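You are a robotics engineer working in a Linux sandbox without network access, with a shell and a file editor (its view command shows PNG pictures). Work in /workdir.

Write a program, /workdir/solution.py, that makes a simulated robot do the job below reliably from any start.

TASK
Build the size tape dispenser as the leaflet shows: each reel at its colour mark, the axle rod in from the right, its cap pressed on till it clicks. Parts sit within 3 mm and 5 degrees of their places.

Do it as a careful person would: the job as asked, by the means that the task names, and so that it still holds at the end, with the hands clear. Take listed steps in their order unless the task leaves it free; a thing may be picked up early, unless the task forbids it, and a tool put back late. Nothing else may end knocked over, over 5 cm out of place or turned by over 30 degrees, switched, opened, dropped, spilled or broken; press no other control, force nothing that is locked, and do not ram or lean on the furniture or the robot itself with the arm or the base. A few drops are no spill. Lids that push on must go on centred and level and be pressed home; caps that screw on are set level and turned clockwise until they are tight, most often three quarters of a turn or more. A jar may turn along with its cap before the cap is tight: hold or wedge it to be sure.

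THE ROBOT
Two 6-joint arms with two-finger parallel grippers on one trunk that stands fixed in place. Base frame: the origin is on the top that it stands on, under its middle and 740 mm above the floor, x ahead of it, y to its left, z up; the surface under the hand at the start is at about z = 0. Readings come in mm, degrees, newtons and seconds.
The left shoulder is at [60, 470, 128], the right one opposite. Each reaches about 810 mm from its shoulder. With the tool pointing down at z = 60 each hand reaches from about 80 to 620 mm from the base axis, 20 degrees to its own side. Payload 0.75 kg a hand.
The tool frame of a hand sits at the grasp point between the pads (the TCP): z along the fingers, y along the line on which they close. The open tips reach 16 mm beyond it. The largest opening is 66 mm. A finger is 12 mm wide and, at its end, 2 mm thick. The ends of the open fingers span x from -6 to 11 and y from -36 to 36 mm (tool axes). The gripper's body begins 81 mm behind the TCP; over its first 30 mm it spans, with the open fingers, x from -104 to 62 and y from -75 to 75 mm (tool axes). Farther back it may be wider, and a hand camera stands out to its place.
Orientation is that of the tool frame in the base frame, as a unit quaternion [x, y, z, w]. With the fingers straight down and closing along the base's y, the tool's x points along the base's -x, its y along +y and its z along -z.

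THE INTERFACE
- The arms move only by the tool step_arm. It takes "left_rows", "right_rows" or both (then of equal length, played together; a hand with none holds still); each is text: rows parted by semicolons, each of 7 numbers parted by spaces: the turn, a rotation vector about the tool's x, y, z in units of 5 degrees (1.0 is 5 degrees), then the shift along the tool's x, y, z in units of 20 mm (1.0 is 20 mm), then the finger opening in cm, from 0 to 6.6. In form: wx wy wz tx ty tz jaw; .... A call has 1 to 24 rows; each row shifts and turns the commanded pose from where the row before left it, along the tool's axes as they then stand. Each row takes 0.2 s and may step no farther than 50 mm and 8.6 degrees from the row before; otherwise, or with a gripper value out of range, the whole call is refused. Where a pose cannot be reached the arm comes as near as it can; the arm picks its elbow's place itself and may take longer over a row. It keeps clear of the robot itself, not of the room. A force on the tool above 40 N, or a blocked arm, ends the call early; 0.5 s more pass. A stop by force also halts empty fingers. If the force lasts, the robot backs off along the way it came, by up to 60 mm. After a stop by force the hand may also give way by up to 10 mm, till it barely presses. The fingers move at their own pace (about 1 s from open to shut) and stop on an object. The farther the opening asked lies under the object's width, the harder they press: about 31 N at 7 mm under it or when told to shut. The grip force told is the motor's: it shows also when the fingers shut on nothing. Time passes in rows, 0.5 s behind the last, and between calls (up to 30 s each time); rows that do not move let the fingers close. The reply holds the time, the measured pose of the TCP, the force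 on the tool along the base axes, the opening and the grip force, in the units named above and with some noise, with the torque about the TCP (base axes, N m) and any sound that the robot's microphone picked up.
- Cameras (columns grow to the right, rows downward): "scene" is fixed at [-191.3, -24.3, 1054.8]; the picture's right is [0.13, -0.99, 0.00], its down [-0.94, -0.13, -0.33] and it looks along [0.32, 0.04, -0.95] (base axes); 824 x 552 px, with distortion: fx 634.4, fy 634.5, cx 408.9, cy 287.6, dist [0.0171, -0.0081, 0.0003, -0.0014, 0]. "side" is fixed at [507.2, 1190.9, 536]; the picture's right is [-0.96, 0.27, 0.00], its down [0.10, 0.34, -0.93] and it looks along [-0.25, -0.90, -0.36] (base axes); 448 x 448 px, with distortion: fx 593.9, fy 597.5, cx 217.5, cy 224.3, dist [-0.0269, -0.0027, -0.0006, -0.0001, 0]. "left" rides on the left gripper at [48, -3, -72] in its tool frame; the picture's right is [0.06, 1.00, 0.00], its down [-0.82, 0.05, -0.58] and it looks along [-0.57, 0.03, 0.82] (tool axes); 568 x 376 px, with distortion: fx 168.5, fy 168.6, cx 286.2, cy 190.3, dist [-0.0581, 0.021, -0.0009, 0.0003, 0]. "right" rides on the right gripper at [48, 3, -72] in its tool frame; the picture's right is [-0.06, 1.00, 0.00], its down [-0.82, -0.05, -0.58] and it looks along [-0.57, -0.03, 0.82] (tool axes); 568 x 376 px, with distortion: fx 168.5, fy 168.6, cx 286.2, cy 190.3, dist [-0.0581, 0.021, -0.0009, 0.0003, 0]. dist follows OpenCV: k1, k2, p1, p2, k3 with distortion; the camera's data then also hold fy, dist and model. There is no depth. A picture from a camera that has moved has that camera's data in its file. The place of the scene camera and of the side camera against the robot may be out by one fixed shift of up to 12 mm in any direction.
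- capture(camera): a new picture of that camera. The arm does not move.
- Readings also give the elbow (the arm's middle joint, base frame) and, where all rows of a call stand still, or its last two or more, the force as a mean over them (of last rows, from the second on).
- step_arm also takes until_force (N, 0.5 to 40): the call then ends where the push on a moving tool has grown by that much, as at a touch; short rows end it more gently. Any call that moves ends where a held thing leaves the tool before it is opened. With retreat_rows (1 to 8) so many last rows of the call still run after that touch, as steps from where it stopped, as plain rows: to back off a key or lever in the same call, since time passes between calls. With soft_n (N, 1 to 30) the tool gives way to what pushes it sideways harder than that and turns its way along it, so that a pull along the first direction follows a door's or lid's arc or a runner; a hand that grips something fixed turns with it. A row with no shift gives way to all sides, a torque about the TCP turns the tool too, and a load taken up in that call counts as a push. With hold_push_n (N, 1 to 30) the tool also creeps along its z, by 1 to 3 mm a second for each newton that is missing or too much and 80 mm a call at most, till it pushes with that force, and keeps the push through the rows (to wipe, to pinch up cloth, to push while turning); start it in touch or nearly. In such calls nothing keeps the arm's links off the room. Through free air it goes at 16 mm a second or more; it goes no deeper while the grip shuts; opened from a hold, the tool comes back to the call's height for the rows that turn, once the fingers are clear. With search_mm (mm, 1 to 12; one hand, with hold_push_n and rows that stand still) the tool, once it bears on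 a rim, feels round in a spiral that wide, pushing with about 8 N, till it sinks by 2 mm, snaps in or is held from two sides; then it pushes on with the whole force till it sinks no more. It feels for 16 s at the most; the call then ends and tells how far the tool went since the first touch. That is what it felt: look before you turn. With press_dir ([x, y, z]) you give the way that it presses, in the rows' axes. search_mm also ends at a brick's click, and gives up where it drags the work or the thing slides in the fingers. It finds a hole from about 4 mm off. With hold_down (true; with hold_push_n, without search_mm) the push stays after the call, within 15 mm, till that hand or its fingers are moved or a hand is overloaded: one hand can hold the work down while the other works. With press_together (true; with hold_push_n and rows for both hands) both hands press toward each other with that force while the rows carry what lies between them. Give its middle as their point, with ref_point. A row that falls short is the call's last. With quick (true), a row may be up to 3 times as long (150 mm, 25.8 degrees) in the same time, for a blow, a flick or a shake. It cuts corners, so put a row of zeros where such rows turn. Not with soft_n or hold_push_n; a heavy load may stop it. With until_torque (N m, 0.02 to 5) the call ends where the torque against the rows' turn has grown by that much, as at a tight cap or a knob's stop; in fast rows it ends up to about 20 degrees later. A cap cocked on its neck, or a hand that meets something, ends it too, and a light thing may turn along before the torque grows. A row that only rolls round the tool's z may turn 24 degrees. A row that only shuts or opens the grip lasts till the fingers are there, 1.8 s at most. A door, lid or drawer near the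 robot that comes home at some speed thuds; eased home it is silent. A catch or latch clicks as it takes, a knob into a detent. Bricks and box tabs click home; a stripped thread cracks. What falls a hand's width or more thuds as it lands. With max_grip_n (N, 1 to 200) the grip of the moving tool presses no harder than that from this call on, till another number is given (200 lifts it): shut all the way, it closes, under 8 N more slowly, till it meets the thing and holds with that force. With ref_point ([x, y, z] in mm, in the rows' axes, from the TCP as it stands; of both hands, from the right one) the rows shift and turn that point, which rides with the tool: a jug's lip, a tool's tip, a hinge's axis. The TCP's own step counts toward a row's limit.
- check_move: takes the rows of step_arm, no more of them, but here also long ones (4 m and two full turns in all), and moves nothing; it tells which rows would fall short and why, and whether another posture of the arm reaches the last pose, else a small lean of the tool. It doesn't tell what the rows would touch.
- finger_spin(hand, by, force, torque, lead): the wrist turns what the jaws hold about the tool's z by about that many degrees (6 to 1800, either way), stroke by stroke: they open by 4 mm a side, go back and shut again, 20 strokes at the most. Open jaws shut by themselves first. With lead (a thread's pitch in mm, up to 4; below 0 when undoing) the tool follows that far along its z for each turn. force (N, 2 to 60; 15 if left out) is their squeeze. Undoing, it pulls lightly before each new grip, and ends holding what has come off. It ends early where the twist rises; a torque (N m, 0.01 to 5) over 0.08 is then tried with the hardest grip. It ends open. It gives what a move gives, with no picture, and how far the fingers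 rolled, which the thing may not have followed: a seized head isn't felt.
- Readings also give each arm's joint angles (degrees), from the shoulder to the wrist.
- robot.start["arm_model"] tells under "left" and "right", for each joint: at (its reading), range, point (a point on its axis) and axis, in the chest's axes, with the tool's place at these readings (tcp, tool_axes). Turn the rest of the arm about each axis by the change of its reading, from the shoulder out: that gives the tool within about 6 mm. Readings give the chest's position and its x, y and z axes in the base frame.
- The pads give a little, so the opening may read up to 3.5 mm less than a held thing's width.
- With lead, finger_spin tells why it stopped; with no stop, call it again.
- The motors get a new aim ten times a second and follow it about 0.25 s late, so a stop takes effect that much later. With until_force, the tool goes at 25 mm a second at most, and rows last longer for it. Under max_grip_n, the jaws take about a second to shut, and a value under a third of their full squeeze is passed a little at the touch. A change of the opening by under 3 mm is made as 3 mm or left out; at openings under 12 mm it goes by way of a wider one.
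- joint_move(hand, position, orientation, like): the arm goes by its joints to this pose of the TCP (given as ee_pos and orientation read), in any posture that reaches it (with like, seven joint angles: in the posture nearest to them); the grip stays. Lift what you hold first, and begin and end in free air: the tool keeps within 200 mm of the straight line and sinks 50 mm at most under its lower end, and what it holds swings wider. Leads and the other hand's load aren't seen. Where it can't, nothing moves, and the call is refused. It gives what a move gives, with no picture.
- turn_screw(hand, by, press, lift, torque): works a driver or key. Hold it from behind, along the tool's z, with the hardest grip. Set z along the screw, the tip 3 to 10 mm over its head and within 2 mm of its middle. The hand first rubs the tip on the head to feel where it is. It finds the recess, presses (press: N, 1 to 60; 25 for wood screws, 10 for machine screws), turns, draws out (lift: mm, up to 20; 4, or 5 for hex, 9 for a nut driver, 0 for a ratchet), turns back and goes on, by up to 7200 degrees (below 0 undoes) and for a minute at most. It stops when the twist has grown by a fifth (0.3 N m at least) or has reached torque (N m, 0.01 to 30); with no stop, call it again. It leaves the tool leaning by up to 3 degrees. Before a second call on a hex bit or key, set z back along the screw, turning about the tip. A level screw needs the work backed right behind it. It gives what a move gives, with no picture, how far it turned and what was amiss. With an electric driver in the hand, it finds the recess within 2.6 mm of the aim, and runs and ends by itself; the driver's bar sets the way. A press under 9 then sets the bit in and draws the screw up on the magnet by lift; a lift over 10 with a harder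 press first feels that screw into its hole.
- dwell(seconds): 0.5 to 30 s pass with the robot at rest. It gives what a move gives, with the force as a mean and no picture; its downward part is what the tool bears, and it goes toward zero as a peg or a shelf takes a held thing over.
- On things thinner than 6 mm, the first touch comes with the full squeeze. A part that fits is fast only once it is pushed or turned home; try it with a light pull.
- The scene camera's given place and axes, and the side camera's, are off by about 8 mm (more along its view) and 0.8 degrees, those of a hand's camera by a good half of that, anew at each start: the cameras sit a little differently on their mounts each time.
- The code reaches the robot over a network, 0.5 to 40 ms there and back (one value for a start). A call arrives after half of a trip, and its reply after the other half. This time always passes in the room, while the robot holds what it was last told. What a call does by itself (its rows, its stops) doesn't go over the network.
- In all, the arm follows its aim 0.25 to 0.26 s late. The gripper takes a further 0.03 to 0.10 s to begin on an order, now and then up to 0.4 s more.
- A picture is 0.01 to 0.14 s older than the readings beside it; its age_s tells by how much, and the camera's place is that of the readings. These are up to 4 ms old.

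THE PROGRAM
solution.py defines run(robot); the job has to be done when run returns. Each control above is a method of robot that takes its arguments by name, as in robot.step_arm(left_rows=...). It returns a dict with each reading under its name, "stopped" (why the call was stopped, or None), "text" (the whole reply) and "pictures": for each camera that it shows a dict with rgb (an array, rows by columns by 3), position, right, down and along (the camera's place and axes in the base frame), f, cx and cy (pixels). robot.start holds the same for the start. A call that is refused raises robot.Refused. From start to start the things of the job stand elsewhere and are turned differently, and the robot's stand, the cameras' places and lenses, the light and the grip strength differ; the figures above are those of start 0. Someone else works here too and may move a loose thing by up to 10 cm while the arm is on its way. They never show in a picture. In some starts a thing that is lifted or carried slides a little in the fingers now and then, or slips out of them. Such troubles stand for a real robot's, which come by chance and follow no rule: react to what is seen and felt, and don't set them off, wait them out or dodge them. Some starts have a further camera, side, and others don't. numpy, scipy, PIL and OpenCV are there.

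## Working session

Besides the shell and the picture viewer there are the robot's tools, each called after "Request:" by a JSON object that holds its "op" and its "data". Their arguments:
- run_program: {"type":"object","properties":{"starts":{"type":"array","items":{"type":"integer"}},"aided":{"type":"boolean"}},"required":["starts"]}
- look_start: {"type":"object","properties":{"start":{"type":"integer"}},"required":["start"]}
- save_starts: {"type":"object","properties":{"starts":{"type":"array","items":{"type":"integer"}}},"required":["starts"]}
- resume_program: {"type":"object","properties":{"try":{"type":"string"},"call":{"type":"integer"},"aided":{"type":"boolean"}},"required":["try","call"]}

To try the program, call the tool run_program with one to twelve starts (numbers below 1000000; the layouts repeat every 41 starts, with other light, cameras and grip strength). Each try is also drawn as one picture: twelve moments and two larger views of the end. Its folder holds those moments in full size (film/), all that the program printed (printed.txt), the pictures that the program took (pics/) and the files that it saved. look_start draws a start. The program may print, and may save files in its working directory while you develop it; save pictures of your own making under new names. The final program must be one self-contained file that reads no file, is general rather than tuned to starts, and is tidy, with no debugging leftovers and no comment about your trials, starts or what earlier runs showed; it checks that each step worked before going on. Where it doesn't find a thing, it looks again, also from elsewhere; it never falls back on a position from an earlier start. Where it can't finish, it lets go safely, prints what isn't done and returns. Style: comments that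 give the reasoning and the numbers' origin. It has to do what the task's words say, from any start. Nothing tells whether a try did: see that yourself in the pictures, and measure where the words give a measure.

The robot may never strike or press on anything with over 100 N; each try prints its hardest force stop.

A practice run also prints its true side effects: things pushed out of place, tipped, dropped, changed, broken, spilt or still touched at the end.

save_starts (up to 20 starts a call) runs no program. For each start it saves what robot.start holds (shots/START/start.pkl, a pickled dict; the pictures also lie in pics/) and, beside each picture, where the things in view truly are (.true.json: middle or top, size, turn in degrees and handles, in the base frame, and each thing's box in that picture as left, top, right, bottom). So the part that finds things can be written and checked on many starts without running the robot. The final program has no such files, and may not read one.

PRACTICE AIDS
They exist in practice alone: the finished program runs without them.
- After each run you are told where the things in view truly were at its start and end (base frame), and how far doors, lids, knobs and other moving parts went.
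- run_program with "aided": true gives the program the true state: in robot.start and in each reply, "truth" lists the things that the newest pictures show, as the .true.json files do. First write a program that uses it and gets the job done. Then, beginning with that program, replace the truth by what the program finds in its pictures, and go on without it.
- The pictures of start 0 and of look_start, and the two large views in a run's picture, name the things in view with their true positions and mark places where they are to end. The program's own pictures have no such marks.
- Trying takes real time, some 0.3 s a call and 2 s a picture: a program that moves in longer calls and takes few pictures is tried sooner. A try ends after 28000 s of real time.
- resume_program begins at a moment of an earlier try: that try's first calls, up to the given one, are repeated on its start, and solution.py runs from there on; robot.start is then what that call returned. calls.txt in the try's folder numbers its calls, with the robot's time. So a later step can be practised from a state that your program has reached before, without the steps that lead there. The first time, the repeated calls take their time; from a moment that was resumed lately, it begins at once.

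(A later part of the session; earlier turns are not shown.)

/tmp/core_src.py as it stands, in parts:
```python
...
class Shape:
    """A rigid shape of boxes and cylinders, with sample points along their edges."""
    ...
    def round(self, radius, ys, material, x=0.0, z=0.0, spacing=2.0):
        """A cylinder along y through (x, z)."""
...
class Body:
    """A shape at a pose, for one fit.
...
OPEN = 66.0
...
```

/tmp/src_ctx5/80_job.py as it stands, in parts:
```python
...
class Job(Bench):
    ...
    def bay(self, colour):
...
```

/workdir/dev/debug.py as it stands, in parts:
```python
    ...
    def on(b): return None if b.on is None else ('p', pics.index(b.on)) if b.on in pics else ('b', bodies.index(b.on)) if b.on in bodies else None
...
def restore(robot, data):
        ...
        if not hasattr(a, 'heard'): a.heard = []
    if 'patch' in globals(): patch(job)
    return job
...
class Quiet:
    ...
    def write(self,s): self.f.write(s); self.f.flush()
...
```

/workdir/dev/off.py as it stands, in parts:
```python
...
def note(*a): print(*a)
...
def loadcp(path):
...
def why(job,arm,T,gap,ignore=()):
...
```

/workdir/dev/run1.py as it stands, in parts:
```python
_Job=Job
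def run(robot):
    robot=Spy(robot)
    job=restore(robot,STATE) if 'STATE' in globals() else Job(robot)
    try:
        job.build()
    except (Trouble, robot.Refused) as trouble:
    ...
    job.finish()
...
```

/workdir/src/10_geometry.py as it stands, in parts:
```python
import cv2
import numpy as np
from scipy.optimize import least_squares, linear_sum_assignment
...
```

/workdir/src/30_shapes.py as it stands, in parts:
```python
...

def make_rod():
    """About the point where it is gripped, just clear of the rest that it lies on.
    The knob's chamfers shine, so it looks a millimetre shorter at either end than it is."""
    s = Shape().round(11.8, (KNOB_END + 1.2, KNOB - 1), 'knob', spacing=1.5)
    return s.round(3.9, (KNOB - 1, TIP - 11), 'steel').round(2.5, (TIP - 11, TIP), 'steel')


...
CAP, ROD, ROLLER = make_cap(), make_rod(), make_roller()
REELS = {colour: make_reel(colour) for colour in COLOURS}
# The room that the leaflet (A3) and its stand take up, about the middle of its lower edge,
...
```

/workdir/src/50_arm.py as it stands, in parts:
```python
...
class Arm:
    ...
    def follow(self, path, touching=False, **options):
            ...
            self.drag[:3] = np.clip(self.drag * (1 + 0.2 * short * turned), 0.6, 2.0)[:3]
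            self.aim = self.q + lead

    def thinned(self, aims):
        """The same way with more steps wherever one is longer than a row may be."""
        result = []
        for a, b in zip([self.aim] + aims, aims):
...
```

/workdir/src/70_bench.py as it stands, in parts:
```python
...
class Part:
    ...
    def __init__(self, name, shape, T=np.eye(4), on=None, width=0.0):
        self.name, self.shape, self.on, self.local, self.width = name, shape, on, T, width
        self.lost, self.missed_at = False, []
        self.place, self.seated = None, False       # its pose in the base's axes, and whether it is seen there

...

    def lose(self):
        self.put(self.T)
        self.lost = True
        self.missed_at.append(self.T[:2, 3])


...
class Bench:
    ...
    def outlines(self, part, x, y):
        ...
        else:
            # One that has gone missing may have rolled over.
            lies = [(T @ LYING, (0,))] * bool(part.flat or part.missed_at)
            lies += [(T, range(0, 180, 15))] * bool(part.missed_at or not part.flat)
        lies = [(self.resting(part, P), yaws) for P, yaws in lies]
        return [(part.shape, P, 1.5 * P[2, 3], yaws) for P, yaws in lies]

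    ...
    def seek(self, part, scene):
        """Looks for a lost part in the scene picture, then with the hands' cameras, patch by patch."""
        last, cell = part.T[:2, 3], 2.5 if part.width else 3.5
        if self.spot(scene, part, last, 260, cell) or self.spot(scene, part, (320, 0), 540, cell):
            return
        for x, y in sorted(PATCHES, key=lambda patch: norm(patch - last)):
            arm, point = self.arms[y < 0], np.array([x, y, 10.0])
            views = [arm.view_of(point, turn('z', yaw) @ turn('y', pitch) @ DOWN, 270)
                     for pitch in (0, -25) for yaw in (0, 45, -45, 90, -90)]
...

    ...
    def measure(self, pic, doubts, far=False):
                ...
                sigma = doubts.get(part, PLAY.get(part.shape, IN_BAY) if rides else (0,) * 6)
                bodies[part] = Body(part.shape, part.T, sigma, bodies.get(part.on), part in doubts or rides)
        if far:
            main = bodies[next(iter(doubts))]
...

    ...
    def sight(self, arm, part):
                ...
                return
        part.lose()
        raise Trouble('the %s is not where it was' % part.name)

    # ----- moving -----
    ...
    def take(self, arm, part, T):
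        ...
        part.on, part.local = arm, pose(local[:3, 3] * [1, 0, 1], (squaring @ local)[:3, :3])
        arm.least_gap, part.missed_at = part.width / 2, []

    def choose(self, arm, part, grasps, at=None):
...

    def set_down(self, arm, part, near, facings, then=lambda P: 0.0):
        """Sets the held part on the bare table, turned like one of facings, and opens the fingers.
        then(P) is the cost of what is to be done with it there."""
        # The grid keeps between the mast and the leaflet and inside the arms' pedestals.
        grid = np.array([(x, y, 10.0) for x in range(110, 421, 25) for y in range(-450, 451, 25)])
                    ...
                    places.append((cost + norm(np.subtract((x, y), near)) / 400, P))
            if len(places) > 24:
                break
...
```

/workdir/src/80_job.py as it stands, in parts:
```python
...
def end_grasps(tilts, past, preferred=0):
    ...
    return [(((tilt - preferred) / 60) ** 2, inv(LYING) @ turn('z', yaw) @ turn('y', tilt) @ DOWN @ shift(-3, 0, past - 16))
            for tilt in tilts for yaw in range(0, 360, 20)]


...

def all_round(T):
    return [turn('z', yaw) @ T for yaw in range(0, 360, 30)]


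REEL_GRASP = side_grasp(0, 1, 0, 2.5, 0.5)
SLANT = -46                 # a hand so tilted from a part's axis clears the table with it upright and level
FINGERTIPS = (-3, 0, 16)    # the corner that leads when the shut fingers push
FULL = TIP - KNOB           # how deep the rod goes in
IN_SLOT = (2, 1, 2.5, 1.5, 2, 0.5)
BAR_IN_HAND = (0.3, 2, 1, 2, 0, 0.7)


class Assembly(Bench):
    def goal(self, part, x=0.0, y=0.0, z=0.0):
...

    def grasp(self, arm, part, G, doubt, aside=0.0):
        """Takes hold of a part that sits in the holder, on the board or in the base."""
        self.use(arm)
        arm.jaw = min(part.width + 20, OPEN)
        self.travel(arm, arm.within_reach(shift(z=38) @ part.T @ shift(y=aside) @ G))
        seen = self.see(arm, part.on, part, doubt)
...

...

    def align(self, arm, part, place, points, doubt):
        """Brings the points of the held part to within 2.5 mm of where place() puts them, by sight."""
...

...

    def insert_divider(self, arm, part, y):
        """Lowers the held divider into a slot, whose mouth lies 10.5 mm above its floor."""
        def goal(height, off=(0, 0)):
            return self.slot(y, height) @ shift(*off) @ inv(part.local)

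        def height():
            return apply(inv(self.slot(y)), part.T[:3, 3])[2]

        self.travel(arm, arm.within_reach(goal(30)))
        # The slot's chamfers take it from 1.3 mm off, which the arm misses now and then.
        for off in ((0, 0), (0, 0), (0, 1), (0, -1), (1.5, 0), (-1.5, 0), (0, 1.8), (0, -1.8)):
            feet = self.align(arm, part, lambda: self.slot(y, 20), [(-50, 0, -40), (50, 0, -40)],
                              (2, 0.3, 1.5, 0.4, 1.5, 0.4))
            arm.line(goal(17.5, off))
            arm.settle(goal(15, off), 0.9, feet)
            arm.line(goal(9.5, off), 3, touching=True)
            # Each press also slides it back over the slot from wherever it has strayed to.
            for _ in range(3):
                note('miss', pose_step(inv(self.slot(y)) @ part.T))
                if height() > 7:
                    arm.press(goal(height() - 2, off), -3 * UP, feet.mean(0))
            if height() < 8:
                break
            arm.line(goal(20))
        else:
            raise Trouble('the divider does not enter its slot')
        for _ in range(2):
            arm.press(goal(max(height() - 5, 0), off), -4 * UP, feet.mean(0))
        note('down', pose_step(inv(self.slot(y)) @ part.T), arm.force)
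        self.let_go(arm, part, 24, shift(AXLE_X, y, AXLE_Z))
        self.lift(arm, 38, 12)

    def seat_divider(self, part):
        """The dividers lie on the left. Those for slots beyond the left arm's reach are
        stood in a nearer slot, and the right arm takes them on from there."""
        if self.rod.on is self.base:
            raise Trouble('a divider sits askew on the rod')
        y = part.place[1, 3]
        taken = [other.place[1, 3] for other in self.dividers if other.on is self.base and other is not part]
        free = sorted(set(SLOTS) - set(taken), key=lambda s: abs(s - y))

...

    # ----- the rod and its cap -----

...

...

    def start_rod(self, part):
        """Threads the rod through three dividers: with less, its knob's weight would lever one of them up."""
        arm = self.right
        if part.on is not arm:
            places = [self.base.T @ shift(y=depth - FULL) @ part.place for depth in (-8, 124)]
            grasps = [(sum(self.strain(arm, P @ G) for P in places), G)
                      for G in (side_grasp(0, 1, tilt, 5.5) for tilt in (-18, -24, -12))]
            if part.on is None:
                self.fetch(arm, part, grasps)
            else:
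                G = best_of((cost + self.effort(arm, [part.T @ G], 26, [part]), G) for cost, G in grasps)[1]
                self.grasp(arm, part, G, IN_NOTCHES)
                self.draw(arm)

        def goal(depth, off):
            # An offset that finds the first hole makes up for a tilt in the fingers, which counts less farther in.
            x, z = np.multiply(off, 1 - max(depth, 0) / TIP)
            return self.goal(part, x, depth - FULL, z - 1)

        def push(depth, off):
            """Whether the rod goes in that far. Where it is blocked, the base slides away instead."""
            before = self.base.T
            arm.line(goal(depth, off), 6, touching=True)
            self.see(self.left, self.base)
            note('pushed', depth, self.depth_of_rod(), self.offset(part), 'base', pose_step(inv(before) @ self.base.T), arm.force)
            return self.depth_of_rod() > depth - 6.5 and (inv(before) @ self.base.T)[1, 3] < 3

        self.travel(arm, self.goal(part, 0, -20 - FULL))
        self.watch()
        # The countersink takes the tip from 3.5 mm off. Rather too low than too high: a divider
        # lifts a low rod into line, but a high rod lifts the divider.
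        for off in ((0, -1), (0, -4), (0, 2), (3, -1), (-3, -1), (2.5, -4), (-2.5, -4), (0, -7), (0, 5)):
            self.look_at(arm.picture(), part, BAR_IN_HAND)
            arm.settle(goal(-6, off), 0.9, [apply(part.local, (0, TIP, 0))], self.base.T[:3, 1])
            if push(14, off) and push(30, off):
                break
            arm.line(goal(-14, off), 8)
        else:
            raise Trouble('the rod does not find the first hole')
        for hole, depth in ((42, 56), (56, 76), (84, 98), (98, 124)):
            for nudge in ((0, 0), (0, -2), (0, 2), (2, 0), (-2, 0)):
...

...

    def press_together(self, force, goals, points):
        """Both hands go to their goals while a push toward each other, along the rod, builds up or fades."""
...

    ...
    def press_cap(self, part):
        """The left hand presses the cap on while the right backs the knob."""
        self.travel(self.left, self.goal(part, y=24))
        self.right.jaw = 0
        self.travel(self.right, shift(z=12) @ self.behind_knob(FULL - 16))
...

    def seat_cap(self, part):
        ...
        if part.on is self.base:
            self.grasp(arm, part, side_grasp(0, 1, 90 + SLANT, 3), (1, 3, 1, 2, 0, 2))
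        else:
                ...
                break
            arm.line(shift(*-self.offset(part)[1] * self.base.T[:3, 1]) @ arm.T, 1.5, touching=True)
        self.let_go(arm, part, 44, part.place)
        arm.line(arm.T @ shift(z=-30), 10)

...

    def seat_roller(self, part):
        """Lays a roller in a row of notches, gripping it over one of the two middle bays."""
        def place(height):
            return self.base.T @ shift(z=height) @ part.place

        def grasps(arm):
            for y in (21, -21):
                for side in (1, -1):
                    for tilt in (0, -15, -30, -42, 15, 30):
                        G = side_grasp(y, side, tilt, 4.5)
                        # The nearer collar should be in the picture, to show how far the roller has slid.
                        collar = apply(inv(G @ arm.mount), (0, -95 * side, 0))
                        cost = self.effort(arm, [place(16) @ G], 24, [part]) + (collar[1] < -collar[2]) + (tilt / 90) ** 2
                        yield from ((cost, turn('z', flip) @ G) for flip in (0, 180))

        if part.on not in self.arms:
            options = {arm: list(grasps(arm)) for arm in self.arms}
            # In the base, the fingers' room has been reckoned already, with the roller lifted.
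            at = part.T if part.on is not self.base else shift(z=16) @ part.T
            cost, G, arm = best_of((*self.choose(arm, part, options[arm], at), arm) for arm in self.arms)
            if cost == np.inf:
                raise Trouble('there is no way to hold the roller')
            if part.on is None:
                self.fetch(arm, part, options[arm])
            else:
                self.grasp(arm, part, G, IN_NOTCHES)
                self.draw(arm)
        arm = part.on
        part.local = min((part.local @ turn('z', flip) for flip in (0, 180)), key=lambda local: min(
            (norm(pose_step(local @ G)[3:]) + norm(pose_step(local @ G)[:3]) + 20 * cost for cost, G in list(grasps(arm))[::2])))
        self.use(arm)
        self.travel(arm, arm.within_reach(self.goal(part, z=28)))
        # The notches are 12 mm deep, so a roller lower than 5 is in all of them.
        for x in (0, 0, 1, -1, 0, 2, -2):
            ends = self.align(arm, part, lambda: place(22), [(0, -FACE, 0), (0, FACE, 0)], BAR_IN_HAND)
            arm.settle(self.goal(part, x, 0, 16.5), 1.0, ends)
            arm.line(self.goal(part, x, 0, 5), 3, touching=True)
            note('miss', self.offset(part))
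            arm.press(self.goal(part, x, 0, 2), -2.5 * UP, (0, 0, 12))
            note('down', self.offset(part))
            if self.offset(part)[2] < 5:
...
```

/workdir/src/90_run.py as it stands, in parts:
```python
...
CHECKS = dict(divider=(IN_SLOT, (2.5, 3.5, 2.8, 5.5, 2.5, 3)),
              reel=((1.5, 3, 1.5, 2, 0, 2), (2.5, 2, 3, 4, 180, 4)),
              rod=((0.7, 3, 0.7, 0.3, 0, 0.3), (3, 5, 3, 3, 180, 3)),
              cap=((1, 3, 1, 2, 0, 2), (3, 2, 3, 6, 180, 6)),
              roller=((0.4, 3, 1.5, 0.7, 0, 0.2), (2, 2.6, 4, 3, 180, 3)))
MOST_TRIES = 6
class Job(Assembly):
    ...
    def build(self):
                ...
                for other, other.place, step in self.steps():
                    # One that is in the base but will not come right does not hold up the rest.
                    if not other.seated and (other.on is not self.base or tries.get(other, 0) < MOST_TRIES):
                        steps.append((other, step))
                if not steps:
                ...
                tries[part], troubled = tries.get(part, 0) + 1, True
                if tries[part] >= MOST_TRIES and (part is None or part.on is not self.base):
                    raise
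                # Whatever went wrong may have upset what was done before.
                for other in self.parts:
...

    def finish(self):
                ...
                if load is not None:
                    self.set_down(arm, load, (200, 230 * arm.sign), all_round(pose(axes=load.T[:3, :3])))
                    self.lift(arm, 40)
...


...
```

```bash
cd /workdir; cp -r src /tmp/src_029b; python - <<'E'
import re
def sub(f,a,b,n=1):
    s=open(f).read(); assert s.count(a)>=1,(f,a); assert n!=1 or s.count(a)==1,(f,a,s.count(a)); open(f,'w').write(s.replace(a,b))
S,A,B,J,R=['src/'+x for x in('30_shapes.py','50_arm.py','70_bench.py','80_job.py','90_run.py')]
# shapes
sub(S,'''def make_rod():
    """About the point where it is gripped, just clear of the rest that it lies on.
    The knob's chamfers shine, so it looks a millimetre shorter at either end than it is."""
    s = Shape().round(11.8, (KNOB_END + 1.2, KNOB - 1), 'knob', spacing=1.5)
    return s.round(3.9, (KNOB - 1, TIP - 11), 'steel').round(2.5, (TIP - 11, TIP), 'steel')
''','''def make_rod(spacing=2.0):
    """About the point where it is gripped, just clear of the rest that it lies on.
    The knob's chamfers shine, so it looks a millimetre shorter at either end than it is."""
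    s = Shape().round(11.8, (KNOB_END + 1.2, KNOB - 1), 'knob', spacing=1.5)
    s.round(3.9, (KNOB - 1, TIP - 11), 'steel', spacing=spacing)
    return s.round(2.5, (TIP - 11, TIP), 'steel', spacing=spacing)
''')
sub(S,'''REELS = {colour''','''THREADED_ROD = make_rod(None)       # in the base the steel mirrors the wood, and only the knob shows well
REELS = {colour''')
# arm
sub(A,'''            self.aim = self.q + lead

''','''            self.aim = self.q + lead
            if norm((self.pose_at(path[-1]) - self.T)[:3, 3]) > 20:
                raise Trouble('the %s arm did not get where it was sent' % self.side)

''')
# bench
sub(B,'''        self.lost, self.missed_at = False, []
''','''        self.lost, self.tumbled, self.missed_at = False, False, []
''')
sub(B,'''    def lose(self):
        self.put(self.T)
        self.lost = True
        self.missed_at.append(self.T[:2, 3])
''','''    def lose(self, tumbled=True):
        """Its place is no longer known, nor, if it may have tumbled, which way up it lies."""
        self.put(self.T)
        self.lost, self.tumbled = True, self.tumbled or tumbled
''')
sub(B,'''            # One that has gone missing may have rolled over.
            lies = [(T @ LYING, (0,))] * bool(part.flat or part.missed_at)
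            lies += [(T, range(0, 180, 15))] * bool(part.missed_at or not part.flat)
''','''            lies = [(T @ LYING, (0,)), (T, range(0, 180, 15))]
            if part is self.cap:    # its two ends differ
                lies += [(T @ inv(LYING), (0,)), (T, range(180, 360, 15))]
            lies = [(P, yaws) for P, yaws in lies if part.tumbled or abs(P[2, 1] - part.T[2, 1]) < 0.7]
''')
sub(B,'''        """Looks for a lost part in the scene picture, then with the hands' cameras, patch by patch."""
        last, cell = part.T[:2, 3], 2.5 if part.width else 3.5
        if self.spot(scene, part, last, 260, cell) or self.spot(scene, part, (320, 0), 540, cell):
            return
        for x, y in sorted(PATCHES, key=lambda patch: norm(patch - last)):
            arm, point = self.arms[y < 0], np.array([x, y, 10.0])
''','''        """Looks for a lost part in the scene picture, then with the hands' cameras:
        where it was last, and from there on patch by patch."""
        last, cell = part.T[:2, 3], 2.5 if part.width else 3.5
        if self.spot(scene, part, last, 260, cell) or self.spot(scene, part, (320, 0), 540, cell):
            return part.put(self.resting(part, part.T) if part.width else part.T)
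        for x, y in sorted([last] + PATCHES, key=lambda patch: norm(patch - last)):
            arm, point = self.arms[int(y < 0)], np.array([x, y, 10.0])
''')
sub(B,'''                bodies[part] = Body(part.shape, part.T, sigma, bodies.get(part.on), part in doubts or rides)
''','''                shape = THREADED_ROD if part is self.rod and part.on is self.base else part.shape
                bodies[part] = Body(shape, part.T, sigma, bodies.get(part.on), part in doubts or rides)
''')
sub(B,'''        part.lose()
        raise Trouble('the %s is not where it was' % part.name)
''','''        part.lose(tumbled=bool(part.missed_at))
        part.missed_at.append(part.T[:2, 3])
        raise Trouble('the %s is not where it was' % part.name)
''')
sub(B,'''        arm.least_gap, part.missed_at = part.width / 2, []
''','''        arm.least_gap, part.tumbled, part.missed_at = part.width / 2, False, []
''')
sub(B,'''    def set_down(self, arm, part, near, facings, then=lambda P: 0.0):
        """Sets the held part on the bare table, turned like one of facings, and opens the fingers.
        then(P) is the cost of what is to be done with it there."""
''','''    def set_down(self, arm, part, near, then=lambda P: 0.0):
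        """Sets the held part on the bare table, with its axis level or on its far end, and opens
        the fingers. then(P) is the cost of what is to be done with it there."""
        postures = [np.eye(4)] + [turn('x', -90 * np.sign(part.local[2, 1]))] * (part.width > 20)
        facings = [turn('z', yaw) @ T for T in postures for yaw in range(0, 360, 30)]
''')
# job
sub(J,'''for yaw in range(0, 360, 20)]''','''for yaw in range(10, 360, 20)]''')
sub(J,'''def all_round(T):
    return [turn('z', yaw) @ T for yaw in range(0, 360, 30)]


REEL_GRASP = side_grasp(0, 1, 0, 2.5, 0.5)
''','''# A round thing is held safely only if the fingertips reach well past its widest part.
REEL_GRASP = side_grasp(0, 1, 0, 10, 0.5)
# The fingers widen upward; reaching farther than this past a reel's axis, they would not fit its bay.
REACH_IN_BAY = 4
''')
sub(J,'''    def grasp(self, arm, part, G, doubt, aside=0.0):
        """Takes hold of a part that sits in the holder, on the board or in the base."""
        self.use(arm)
        arm.jaw = min(part.width + 20, OPEN)
''','''    def grasp(self, arm, part, G, opening, doubt, aside=0.0):
        """Takes hold of a part that sits in the holder, on the board or in the base."""
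        self.use(arm)
        arm.jaw = opening
''')
sub(J,'''    def align(self, arm''','''    def slide(self, arm, part):
        """Moves the held part along the base to its place."""
        arm.line(shift(*-self.offset(part)[1] * self.base.T[:3, 1]) @ arm.T, 1.5, touching=True)

    def centre(self, arm, part, opening, doubt):
        """Lets go of a reel or a roller in the middle of its play. If it is then seen
        more than the arm's own scatter off the middle, it is taken and slid again."""
        for attempt in range(4):
            if attempt:
                arm.grip(0)
                part.put(part.T, arm)
            if abs(self.offset(part)[1]) > 1:
                self.slide(arm, part)
            self.let_go(arm, part, opening, shift(y=self.offset(part)[1]) @ part.place)
            seen = self.see(arm, self.base, part, doubt)
            note('centre', part.name, seen, self.offset(part))
            if not seen or abs(self.offset(part)[1]) < 1.1:
                break
        self.lift(arm, 40)

    def press_down(self, arm, goal, height, point):
        """Presses the held part into a slot or a row of notches, 3 mm at a time and harder where it
        sticks. Tells whether it is down: one that is wedged in the mouth stays over 5 mm up."""
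        force = 2.0
        for _ in range(9):
            before = height()
            arm.press(goal(max(before - 3, 0)), -force * UP, point)
            note('  pressed', force, height())
            if height() < 0.5 or height() > before - 0.8 and (height() < 3.5 or force > 5):
                break
            force += 1.3 * (height() > before - 0.8)
        return height() < 3.5

    def align(self, arm''')
s=open(J).read()
a=s.index('    def insert_divider(');b=s.index('    # ----- the rod and its cap')
s=s[:a]+'''    def insert_divider(self, arm, part, y):
        """Lowers the held divider into a slot, whose mouth lies 10.5 mm above its floor."""
        def goal(height):
            return self.slot(y, height) @ shift(x, aside) @ inv(part.local)

        def where():
            return apply(inv(self.slot(y)), part.T[:3, 3])

        x, aside = -0.3, 0
        self.travel(arm, arm.within_reach(goal(30)))
        # The slot's chamfers take it from 1.3 mm off, which the arm misses now and then.
        for aside in (0, 0, 1, -1, 0, 1.8, -1.8):
            feet = self.align(arm, part, lambda: self.slot(y, 20), [(-50, 0, -40), (50, 0, -40)],
                              (2, 0.3, 1.5, 0.4, 1.5, 0.4))
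            arm.line(goal(17.5))
            arm.settle(goal(15), 0.9, feet)
            arm.line(goal(9.5), 3, touching=True)
            note('miss', pose_step(inv(self.slot(y)) @ part.T))
            if self.press_down(arm, goal, lambda: where()[2], feet.mean(0)):
                break
            # A corner that has caught on the rim tips the divider away from that end of the slot.
            drift = where()[0] - x
            x += 0.8 * np.sign(drift) * (abs(drift) > 2)
            note('stuck', pose_step(inv(self.slot(y)) @ part.T))
            arm.line(goal(20))
        else:
            raise Trouble('the divider does not enter its slot')
        note('down', pose_step(inv(self.slot(y)) @ part.T), arm.force)
        self.let_go(arm, part, 24, shift(AXLE_X, y, AXLE_Z))
        self.lift(arm, 38, 12)

    def seat_divider(self, part):
        """The dividers lie on the left. Those for slots at the end of the left arm's reach
        are stood in a nearer slot, and the right arm takes them on from there."""
        if self.rod.on is self.base:
            raise Trouble('a divider sits askew on the rod')
        y = part.place[1, 3]
        taken = [other.place[1, 3] for other in self.dividers if other.on is self.base and other is not part]
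        free = [s for s in SLOTS if s not in taken]

        def onward(arm, s):
            """The cost of handing the divider on from the slot at s."""
            return 0 if s == y else 0.5 + self.divider_grasp(self.other(arm), [self.slot(s), self.slot(y)])[0]

        for _ in range(2):
            if part.on not in self.arms:
                plans = [(*self.divider_grasp(arm, [part.T, self.slot(s)]), arm, s) for arm in self.arms for s in free]
                cost, G, arm = best_of((cost + onward(arm, s), G, arm) for cost, G, arm, s in plans)
                if cost == np.inf:
                    raise Trouble('no arm reaches both the divider and its slot')
                # Seen edge on, a divider does not show how high or askew it sits.
                self.grasp(arm, part, G, 26, IN_SLOT, 40 * arm.sign)
                self.draw(arm)
            arm = part.on
            stop = min(free, key=lambda s: onward(arm, s) + min(self.strain(arm, self.slot(s) @ inv(part.local)),
                                                                5 - arm.room(self.slot(s) @ inv(part.local)) / 99))
            self.insert_divider(arm, part, stop)
            if stop == y:
                break

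    # ----- reels -----

    def fetch_slanted(self, arm, part):
        """Takes a reel or the cap with the hand slanted from its axis, so that it can hold it both on
        end and level. If there is no room for that, the part is first carried to a free place."""
        def regrasp(P):
            # A reel is the same from both ends. On its side, a part may roll away.
            standing = abs(P[2, 1]) > 0.7
            P = pose(P[:3, 3]) @ LYING if standing and part is not self.cap else P
            return self.choose(arm, part, slanted, P)[0] + (0 if standing else 2)

        height = part.shape.points[:, 1].max()
        slanted = end_grasps([SLANT], height - 7, SLANT)
        anyhow = end_grasps([0, -15, 15, -30, 30, SLANT] if part.T[2, 1] > 0.7 else [SLANT, -90, -180 - SLANT], height - 6.5)
        if part.on is None and self.choose(arm, part, slanted)[0] > 2.0:
            self.fetch(min(self.arms, key=lambda a: self.choose(a, part, anyhow)[0]), part, anyhow)
        if part.on is not None and (part.on is not arm or abs(slant_of(part) - SLANT) > 10):
            helper = part.on
            self.set_down(helper, part, (190, 260 * arm.sign) if arm is helper else (170, 70), regrasp)
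            if part.flat:
                part.put(pose(part.T[:3, 3]) @ LYING)
            self.lift(helper, 40, 12)
        if part.on is None:
            self.fetch(arm, part, slanted)

    def stand_reel(self, arm, part):
        """Stands the held reel on its rim and, with the open fingers keeping it from
        rolling off, swings the hand upright about it and takes it again."""
        G = REEL_GRASP
        self.set_down(arm, part, (200, 230 * arm.sign), lambda P: self.effort(arm, [P @ inv(part.local), P @ G], OPEN))
        arm.line(shift(z=2) @ part.T @ G, 14, about=inv(G)[:3, 3])
        if not self.look_at(arm.picture(), part, (4, 2, 1.5, 1, 0, 3)):
            part.lose()
            raise Trouble('the %s did not stand' % part.name)
        self.take(arm, part, part.T @ G)
        self.lift(arm, 25)

    def upright_hold(self, arm, part):
        """The best way to hold a reel in its bay: the cost, and the reel's pose there. The fingers
        pass before and behind the reel; the hand may lean a little toward the robot for more reach."""
        poses = [self.base.T @ part.place @ turn('y', -lean) @ turn('z', yaw) for lean in (0, 8, 16) for yaw in (0, 180)]
        return best_of((self.effort(arm, [shift(z=30) @ P @ REEL_GRASP], OPEN, self.parts) + (1 - P[2, 2]) * 15, P)
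                       for P in poses)

    def seat_reel(self, part):
        arm = min(self.arms, key=lambda a: self.upright_hold(a, part)[0] + 0.3 * (a is self.left))
        if part.on is self.base:
            if any(roller.on is self.base for roller in self.rollers):
                raise Trouble('the %s is off its mark, under the rollers' % part.name)
            part.put(pose(part.T[:3, 3], self.upright_hold(arm, part)[1][:3, :3]), self.base)
            self.grasp(arm, part, side_grasp(0, 1, 0, REACH_IN_BAY - 1, 0.5), OPEN, ON_RIBS)
            return self.centre(arm, part, OPEN, ON_RIBS)
        if part.on is None and not part.flat:
            grasps = [(0, turn('z', yaw) @ REEL_GRASP) for yaw in (0, 180)]
            cost, taker = best_of((self.upright_hold(a, part)[0] + self.choose(a, part, grasps)[0], a) for a in self.arms)
            if cost < np.inf:
                self.fetch(taker, part, grasps)
        if part.on is None or abs(slant_of(part)) < 70:
            self.fetch_slanted(arm, part)
        arm = part.on
        # A reel is the same from both ends, so its y may be counted either way.
        part.local = part.local @ turn('z', 180 * (part.local[0, 1] * inv(REEL_GRASP)[0, 1] < 0))
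        if abs(slant_of(part)) < 70:
            self.stand_reel(arm, part)

        def place(height):
            return shift(z=height) @ self.upright_hold(arm, part)[1]

        # At 70 mm the reel is just above the dividers; at 25 it hangs between them, still clear of the ribs.
        self.use(arm)
        self.travel(arm, arm.within_reach(place(72) @ inv(part.local)))
        self.see(arm, self.base, part, IN_HAND)
        arm.settle(arm.within_reach(place(68) @ inv(part.local)), 1.5, [part.local[:3, 3]])
        self.approach(arm, place(25) @ inv(part.local))
        self.see(arm, self.base, part, IN_HAND)
        # Where the fingers would not fit the bay any deeper, the reel slips the last few millimetres between them.
        self.lower(arm, part, place(max(16 - part.local[2, 3] - REACH_IN_BAY + 1, -1)))
        self.centre(arm, part, OPEN, ON_RIBS)

'''+s[b:]
a=s.index('    def start_rod(');b=s.index('    def press_together(')
s=s[:a]+'''    def start_rod(self, part):
        """Threads the rod through three dividers: with less, its knob's weight would lever one of them up."""
        arm = self.right
        if part.on is not arm:
            places = [self.base.T @ shift(y=depth - FULL) @ part.place for depth in (-8, STARTED)]
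            grasps = [(sum(self.strain(arm, P @ G) for P in places) + (12 - past) / 4, G) for past in (12, 8, 3.5)
                      for G in (side_grasp(2, 1, tilt, past) for tilt in (-18, -24, -12))]
            if part.on is None:
                self.fetch(arm, part, grasps)
            else:
                G = best_of((cost + self.effort(arm, [part.T @ G], 26, [part]), G) for cost, G in grasps)[1]
                self.grasp(arm, part, G, 28, IN_NOTCHES)
                self.draw(arm)

        def goal(depth, off):
            # An offset that finds the first hole makes up for a tilt in the fingers, which counts less farther in.
            x, z = np.multiply(off, 1 - max(depth, 0) / TIP)
            return self.goal(part, x, depth - FULL, z - 1)

        def push(depth, off):
            """Whether the rod goes in that far. Where it is blocked, the base slides away instead;
            where it only rubs, the soft arm falls short and has to push harder."""
            before = self.base.T
            arm.line(goal(depth, off), 6, touching=True)
            for force in (0, 2, 4, 6):
                if force:
                    arm.press(goal(depth, off), force * before[:3, 1], part.local[:3, 3])
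                self.see(self.left, self.base)
                note('pushed', depth, force, self.depth_of_rod(), self.offset(part), 'base', pose_step(inv(before) @ self.base.T), arm.force)
                if (inv(before) @ self.base.T)[1, 3] > 3:
                    return False
                if self.depth_of_rod() > depth - 6.5:
                    return True
            return False

        self.use(arm)
        self.travel(arm, self.goal(part, 0, -20 - FULL))
        self.watch()
        # The countersink takes the tip from 3.5 mm off. Rather too low than too high: a divider
        # lifts a low rod into line, but a high rod lifts the divider.
        for off in ((0, -1), (0, -4), (0, 2), (3, -1), (-3, -1), (2.5, -4), (-2.5, -4), (0, -7), (0, 5)):
            self.look_at(arm.picture(), part, BAR_IN_HAND)
            arm.settle(goal(-6, off), 0.9, [apply(part.local, (0, TIP, 0))], self.base.T[:3, 1])
            if push(14, off) and push(30, off):
                break
            arm.line(goal(-14, off), 8)
        else:
            raise Trouble('the rod does not find the first hole')
        # The hand stops 20 mm before the divider, wherever along the rod it has come to hold it.
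        last = min(STARTED, TIP - 20 - inv(part.local)[1, 3])
        for hole, depth in ((42, 56), (56, 76), (84, 98), (98, last)):
            for nudge in ((0, 0), (0, -2), (0, 2), (2, 0), (-2, 0)):
                if push(depth, np.add(off, nudge)):
                    break
                arm.line(goal(hole - 8, off), 6, touching=True)
            else:
                raise Trouble('the rod is blocked %d mm in' % hole)
        self.let_go(arm, part, 34, shift(y=self.depth_of_rod() - FULL) @ part.place)
        self.lift(arm, 38, 12)

    def behind_knob(self, depth):
        """The right hand with its shut fingertips on the middle of the knob, the rod being that far in."""
        return self.base.T @ shift(y=depth - FULL) @ self.rod.place @ side_grasp(KNOB_END, 1, -38, 0, FINGERTIPS[0])

    def seat_rod(self, part):
        """Pushes the knob home with the shut fingertips, which leaves the rod free to find the last holes."""
        arm = self.right
        if part.on is self.base:
            self.use(arm)
        else:
            self.start_rod(part)
        # The shut fingers hide the knob, so they come down well behind where it can be.
        start = min(self.depth_of_rod(), STARTED) - 16
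        arm.jaw = 0
        self.travel(arm, shift(z=14) @ self.behind_knob(start - 8))
        self.watch()
        self.see(arm, self.base)
        arm.settle(self.behind_knob(start), 1.2, [FINGERTIPS])
        for depth in (STARTED, 140, 160, FULL - 8, FULL + 1):
            arm.line(self.behind_knob(depth), 6, touching=True)
            self.see(self.left, self.base)
            short = apply(inv(self.base.T @ part.place) @ arm.T, FINGERTIPS)[1] - KNOB_END
            part.put(self.base.T @ shift(y=min(short, 0)) @ part.place, self.base)
            note('pushed', depth, self.depth_of_rod(), arm.force)
            if self.depth_of_rod() < depth - 7:
                arm.line(self.behind_knob(self.depth_of_rod() - 12), 8)
                raise Trouble('the rod is blocked %d mm in' % self.depth_of_rod())
        arm.line(self.behind_knob(FULL - 12), 8)

'''+s[b:]
a=s.index('    def seat_roller(')
s=s[:a]+'''    def seat_roller(self, part):
        """Lays a roller in a row of notches, gripping it over one of the two middle bays."""
        def grasps(arm):
            for y, side, tilt, past in product((21, -21), (1, -1), (0, -15, -30, -42, 15, 30), (9, 3)):
                # A hand that leans over a divider keeps farther from it.
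                G = side_grasp(y - side * tilt / 6, side, tilt, past)
                # The nearer collar should be in the picture, to show how far the roller has slid.
                collar = apply(inv(G @ arm.mount), (0, -95 * side, 0))
                cost = self.effort(arm, [self.base.T @ shift(z=2) @ part.place @ G], BESIDE_REEL, [part])
                yield cost + (collar[1] < -collar[2]) + (tilt / 90) ** 2 + (9 - past) / 3, G

        if part.on not in self.arms:
            options = {arm: [(cost, turn('z', flip) @ G) for cost, G in grasps(arm) for flip in (0, 180)]
                       for arm in self.arms}
            lodged = part.on is self.base and norm(self.offset(part)[[0, 2]]) < 3
            # In the base, the fingers' room has been reckoned already.
            at = shift(z=16 * (part.on is self.base)) @ part.T
            cost, G, arm = best_of((*self.choose(arm, part, options[arm], at), arm) for arm in self.arms)
            if cost == np.inf:
                raise Trouble('there is no way to hold the roller')
            if part.on is None:
                self.fetch(arm, part, options[arm])
            else:
                self.grasp(arm, part, G, BESIDE_REEL if part.on is self.base else 28, IN_NOTCHES)
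                if lodged:
                    return self.centre(arm, part, BESIDE_REEL, IN_NOTCHES)
                self.draw(arm)
        arm = part.on
        # A roller is the same from both ends: it is counted the way that suits the hand's hold on it.
        holds = list(grasps(arm))
        part.local = min((part.local @ turn('z', flip) for flip in (0, 180)),
                         key=lambda local: min(norm(pose_step(local @ G)) + 10 * cost for cost, G in holds))
        note('roller hold', pose_step(inv(part.local) @ inv(DOWN)))
        self.use(arm)
        self.travel(arm, arm.within_reach(self.goal(part, z=28)))
        for x in (0, 0, 1, -1, 0, 2, -2):
            ends = self.align(arm, part, lambda: self.base.T @ shift(z=22) @ part.place,
                              [(0, -FACE, 0), (0, FACE, 0)], BAR_IN_HAND)
            # The notches' mouths are 12 mm above the roller's place.
            arm.settle(self.goal(part, x, 0, 16.5), 1.0, ends)
            arm.line(self.goal(part, x, 0, 5), 3, touching=True)
            note('miss', self.offset(part))
            if self.press_down(arm, lambda z: self.goal(part, x, 0, z), lambda: self.offset(part)[2], (0, 0, 8)):
                break
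            note('stuck', self.offset(part))
            arm.line(self.goal(part, z=22))
        else:
            raise Trouble('the roller does not enter the notches')
        note('down', self.offset(part))
        self.centre(arm, part, BESIDE_REEL, IN_NOTCHES)
'''
open(J,'w').write(s)
sub(J,'''FULL = TIP - KNOB           # how deep the rod goes in
IN_SLOT = (2, 1, 2.5, 1.5, 2, 0.5)
''','''FULL = TIP - KNOB           # how deep the rod goes in
STARTED = 124               # and how deep the hand can take it before it has to let go
BESIDE_REEL = 18            # the opening with which a finger passes between a roller and a reel
IN_SLOT = (2, 1, 2.5, 1.5, 2, 0.5)
ON_RIBS = (1.5, 3, 1.5, 2, 0, 2)
''')
sub(J,'''        self.travel(self.left, self.goal(part, y=24))
''','''        self.use(self.left)
        self.travel(self.left, self.goal(part, y=24))
''')
sub(J,'''self.grasp(arm, part, side_grasp(0, 1, 90 + SLANT, 3), (1, 3, 1, 2, 0, 2))''','''self.grasp(arm, part, side_grasp(0, 1, 90 + SLANT, 3), 42, (1, 3, 1, 2, 0, 2))''')
sub(J,'''            arm.line(shift(*-self.offset(part)[1] * self.base.T[:3, 1]) @ arm.T, 1.5, touching=True)
        self.let_go(arm, part, 44''','''            self.slide(arm, part)
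        self.let_go(arm, part, 44''')
sub('src/10_geometry.py','import cv2\n','from itertools import product\n\nimport cv2\n')
sub(R,'''              reel=((1.5, 3, 1.5, 2, 0, 2), (2.5, 2, 3, 4, 180, 4)),
              rod=((0.7, 3, 0.7, 0.3, 0, 0.3), (3, 5, 3, 3, 180, 3)),''','''              reel=(ON_RIBS, (2.5, 2, 3, 4, 180, 4)),
              rod=((0.5, 3, 0.3, 0.2, 0, 0.2), (3, 6.5, 3, 3, 180, 3)),''')
sub(R,'''(2, 2.6, 4, 3, 180, 3)))''','''(2, 2.2, 4, 3, 180, 3)))''')
sub(R,'''                    # One that is in the base but will not come right does not hold up the rest.
                    if not other.seated and (other.on is not self.base or tries.get(other, 0) < MOST_TRIES):
''','''                    if not other.seated and tries.get(other, 0) < MOST_TRIES:
''')
sub(R,'''                if tries[part] >= MOST_TRIES and (part is None or part.on is not self.base):
                    raise
''','''                # A part that is all but in its place does not hold up the rest; any other would.
                nearly = part is not None and part.on is self.base and norm(self.offset(part)[:3]) < 7
                if tries[part] >= MOST_TRIES and not nearly:
                    raise
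''')
sub(R,'''(200, 230 * arm.sign), all_round(pose(axes=load.T[:3, :3])))''','''(200, 230 * arm.sign))''')
E
cd dev; cat > t.py <<'E'
from off import *
import glob
job=loadcp(sorted(glob.glob('/workdir/runs/029_start41/cp_*'))[-3])
part=job.rollers[0]
for past in (3,9):
  for tilt in (0,-15,-30,-42,15,30):
    print(past,tilt,[why(job,job.left,job.base.T@shift(z=2)@part.place@side_grasp(21-s*tilt/6,1,tilt,past),18,[part]).get('divider') for s in (-1,0,1)],why(job,job.left,job.base.T@shift(z=2)@part.place@side_grasp(21-tilt/6,1,tilt,past),18,[part]))
for past in (3.5,8,12):
  for tilt in (-18,-24,-12):
    G=side_grasp(2,1,tilt,past);T=job.board.T@shift(-43, RESTS[0], 26) @ turn('z', -90)
    print('rod',past,tilt,why(job,job.right,T@G,26,[job.rod]),why(job,job.right,shift(200,-200,8)@G,26,job.parts))
E
python t.py
```

```text
3 0 [7.5, 7.5, 7.5] {'divider': 7.5, 'yellow reel': 7.2}
3 -15 [2.8, 4.7, 6.4] {'divider': 6.4, 'yellow reel': 6.7}
3 -30 [-1.9, 1.2, 3.8] {'divider': 3.8, 'yellow reel': 5.9}
3 -42 [-3.0, 0.1, 1.3] {'divider': 1.3, 'yellow reel': 5.5, 'green reel': 15.6}
3 15 [1.6, 3.3, 5.4] {'divider': 5.4, 'yellow reel': 6.7}
3 30 [-2.7, -0.1, 3.8] {'divider': 3.8, 'yellow reel': 5.9}
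9 0 [5.0, 5.0, 5.0] {'divider': 5.0, 'yellow reel': 3.7}
9 -15 [2.5, 5.0, 4.9] {'divider': 4.9, 'yellow reel': 3.0}
9 -30 [-0.8, 0.5, 0.8] {'divider': 0.8, 'red reel': 14.5, 'yellow reel': 2.7}
9 -42 [-2.9, -3.4, -2.0] {'divider': -2.0, 'red reel': 12.9, 'yellow reel': 1.6, 'green reel': 13.7}
9 15 [1.0, 3.5, 4.6] {'divider': 4.6, 'yellow reel': 3.0}
9 30 [-2.1, -1.0, 0.3] {'divider': 0.3, 'red reel': 15.8, 'yellow reel': 2.7, 'green reel': 13.3}
rod 3.5 -18 {'board': 4.0, 'roller': 12.0} {'table': 0.3}
rod 3.5 -24 {'board': 3.6, 'roller': 11.4} {'table': -0.1}
rod 3.5 -12 {'board': 4.6, 'roller': 12.7} {'table': 0.8}
rod 8 -18 {'table': 14.0, 'board': 3.3, 'roller': 10.3} {'table': -4.0}
rod 8 -24 {'table': 13.8, 'board': 2.1, 'roller': 10.0} {'table': -4.2}
rod 8 -12 {'table': 14.4, 'board': 4.5, 'roller': 10.7} {'table': -3.6}
rod 12 -18 {'table': 10.2, 'board': 2.0, 'roller': 8.8} {'table': -7.8}
rod 12 -24 {'table': 10.1, 'board': 1.9, 'roller': 7.8} {'table': -7.9}
rod 12 -12 {'table': 10.5, 'board': 2.5, 'roller': 9.7} {'table': -7.5}
```

```bash
cd /workdir; sed -i 's/(0, -15, -30, -42, 15, 30), (9, 3))/(0, -15, -30, -42, 15, 30), (9, 6, 3))/; s/for past in (12, 8, 3.5)/for past in (12, 8, 4)/' src/80_job.py; sed -i 's/if len(places) > 24:/if len(places) > 36:/' src/70_bench.py
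python - <<'E'
s=open('/workdir/dev/debug.py').read()
s=s.replace("    if 'patch' in globals()","    for p in job.parts + job.fixtures:\n        if not hasattr(p, 'tumbled'): p.tumbled = False\n    if 'patch' in globals()")
open('/workdir/dev/debug.py','w').write(s)
E
dev/build.sh run1.py; python -m pyflakes solution.py 2>/dev/null | head
```

```text
built
```

Request:
{"op": "run_program", "data": {"starts": [53,52], "aided": true}}

```text
start 53: the program ran to its end; ended at 1441 s after 947 calls; force stops 0; side effects: none; picture: runs/030_start53/film.png
truly, at the start (base frame, mm): tape dispenser base middle [334.0, 6.0, 14.0], turned -77.0 degrees; plywood divider middle [327.0, 364.0, 43.0], turned -90.0 degrees; plywood divider middle [327.0, 322.0, 43.0], turned -90.0 degrees; plywood divider middle [327.0, 280.0, 43.0], turned -90.0 degrees; plywood divider middle [327.0, 238.0, 43.0], turned -90.0 degrees; plywood divider middle [327.0, 196.0, 43.0], turned -90.0 degrees; size tape reel middle [346.0, -283.0, 20.0], turned -86.0 degrees; size tape reel middle [251.0, -184.0, 20.0], turned -10.0 degrees; size tape reel middle [328.0, -182.0, 20.0], turned 95.0 degrees; size tape reel middle [263.0, -289.0, 20.0], turned 34.0 degrees; axle rod middle [343.0, -419.0, 26.0], turned -86.0 degrees; guide roller middle [338.0, -343.0, 26.0], turned -86.0 degrees; guide roller middle [341.0, -381.0, 26.0], turned -86.0 degrees; end cap middle [436.0, -225.0, 18.0], turned 161.0 degrees; tape dispenser leaflet middle [601.0, -15.0, 133.0], turned -96.0 degrees; reel board middle [336.0, -304.0, 13.0], turned -86.0 degrees
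truly, at the end (base frame, mm): tape dispenser base middle [334.0, 6.0, 14.0], turned -77.0 degrees; plywood divider middle [320.0, 88.0, 48.0], turned -77.0 degrees; plywood divider middle [329.0, 47.0, 48.0], turned -77.0 degrees; plywood divider middle [338.0, 6.0, 48.0], turned -77.0 degrees; plywood divider middle [347.0, -34.0, 48.0], turned -77.0 degrees; plywood divider middle [356.0, -76.0, 48.0], turned -77.0 degrees; size tape reel middle [325.0, 68.0, 50.0], turned 13.0 degrees; size tape reel middle [332.0, 27.0, 50.0], turned 13.0 degrees; size tape reel middle [342.0, -14.0, 49.0], turned 13.0 degrees; size tape reel middle [351.0, -56.0, 49.0], turned -167.0 degrees; axle rod middle [339.0, 3.0, 49.0], turned 13.0 degrees; guide roller middle [374.0, 13.0, 77.0], turned 13.0 degrees; guide roller middle [302.0, -3.0, 77.0], turned 13.0 degrees; end cap middle [317.0, 102.0, 49.0], turned -167.0 degrees; hemmed pair of shorts middle [332.0, -576.0, 32.0], its own corners (two of the hem, then the upper outer ends) [[317.0, -557.0, 1.0], [319.0, -639.0, 1.0], [383.0, -635.0, 3.0], [384.0, -515.0, 2.0]], the middle of its top edge [394.0, -573.0, 2.0], 16% lying open; teal t-shirt middle [380.0, 585.0, 32.0], its own corners (two of the hem, then the upper outer ends) [[301.0, 580.0, 1.0], [373.0, 588.0, 1.0], [429.0, 486.0, 1.0], [325.0, 661.0, 1.0]], the middle of its top edge [464.0, 562.0, 5.0], 20% lying open
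[636] TROUBLE the right arm was stopped: stopped in row 1 (right hand): the force on the tool changed by as much as was asked; the commanded pose now lies on the row's line, as far along as the tool got
[807] TROUBLE the roller does not sit right
[882] TROUBLE the roller does not sit right
The dispenser is built. 945 1439.5

start 52: the program ran to its end; ended at 1156 s after 816 calls; force stops 0; side effects: none; picture: runs/030_start52/film.png
truly, at the start (base frame, mm): tape dispenser base middle [337.0, 4.0, 14.0], turned -90.0 degrees; plywood divider middle [360.0, 353.0, 43.0], turned -110.0 degrees; plywood divider middle [346.0, 314.0, 43.0], turned -110.0 degrees; plywood divider middle [332.0, 274.0, 43.0], turned -110.0 degrees; plywood divider middle [318.0, 235.0, 43.0], turned -110.0 degrees; plywood divider middle [303.0, 195.0, 43.0], turned -110.0 degrees; size tape reel middle [359.0, -280.0, 20.0], turned -90.0 degrees; size tape reel middle [275.0, -198.0, 20.0], turned -50.0 degrees; size tape reel middle [359.0, -198.0, 20.0], turned -10.0 degrees; size tape reel middle [275.0, -280.0, 20.0], turned 30.0 degrees; axle rod middle [347.0, -415.0, 26.0], turned -90.0 degrees; guide roller middle [347.0, -339.0, 26.0], turned -90.0 degrees; guide roller middle [347.0, -377.0, 26.0], turned -90.0 degrees; end cap middle [520.0, -268.0, 10.0], turned 69.0 degrees; tape dispenser leaflet middle [577.0, 26.0, 133.0], turned -89.0 degrees; divider holder middle [332.0, 274.0, 10.0], turned -110.0 degrees
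truly, at the end (base frame, mm): tape dispenser base middle [337.0, 4.0, 14.0], turned -90.0 degrees; plywood divider middle [342.0, 88.0, 48.0], turned -90.0 degrees; plywood divider middle [341.0, 46.0, 48.0], turned -90.0 degrees; plywood divider middle [341.0, 4.0, 48.0], turned -90.0 degrees; plywood divider middle [341.0, -38.0, 48.0], turned -90.0 degrees; plywood divider middle [341.0, -80.0, 48.0], turned -90.0 degrees; size tape reel middle [341.0, 68.0, 49.0], turned 179.0 degrees; size tape reel middle [343.0, 25.0, 50.0], turned 0.0 degrees; size tape reel middle [341.0, -17.0, 49.0], turned 0.0 degrees; size tape reel middle [340.0, -60.0, 50.0], turned 179.0 degrees; axle rod middle [341.0, 1.0, 49.0], turned 0.0 degrees; guide roller middle [379.0, 2.0, 77.0], turned 0.0 degrees; guide roller middle [305.0, 5.0, 77.0], turned 0.0 degrees; end cap middle [341.0, 102.0, 49.0], turned 180.0 degrees; hemmed pair of shorts middle [331.0, -576.0, 32.0], its own corners (two of the hem, then the upper outer ends) [[317.0, -557.0, 1.0], [319.0, -640.0, 1.0], [383.0, -636.0, 3.0], [384.0, -515.0, 2.0]], the middle of its top edge [394.0, -573.0, 2.0], 16% lying open; teal t-shirt middle [380.0, 584.0, 32.0], its own corners (two of the hem, then the upper outer ends) [[301.0, 580.0, 1.0], [373.0, 588.0, 1.0], [429.0, 486.0, 1.0], [325.0, 661.0, 1.0]], the middle of its top edge [464.0, 562.0, 5.0], 20% lying open
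The dispenser is built. 814 1154.7
```

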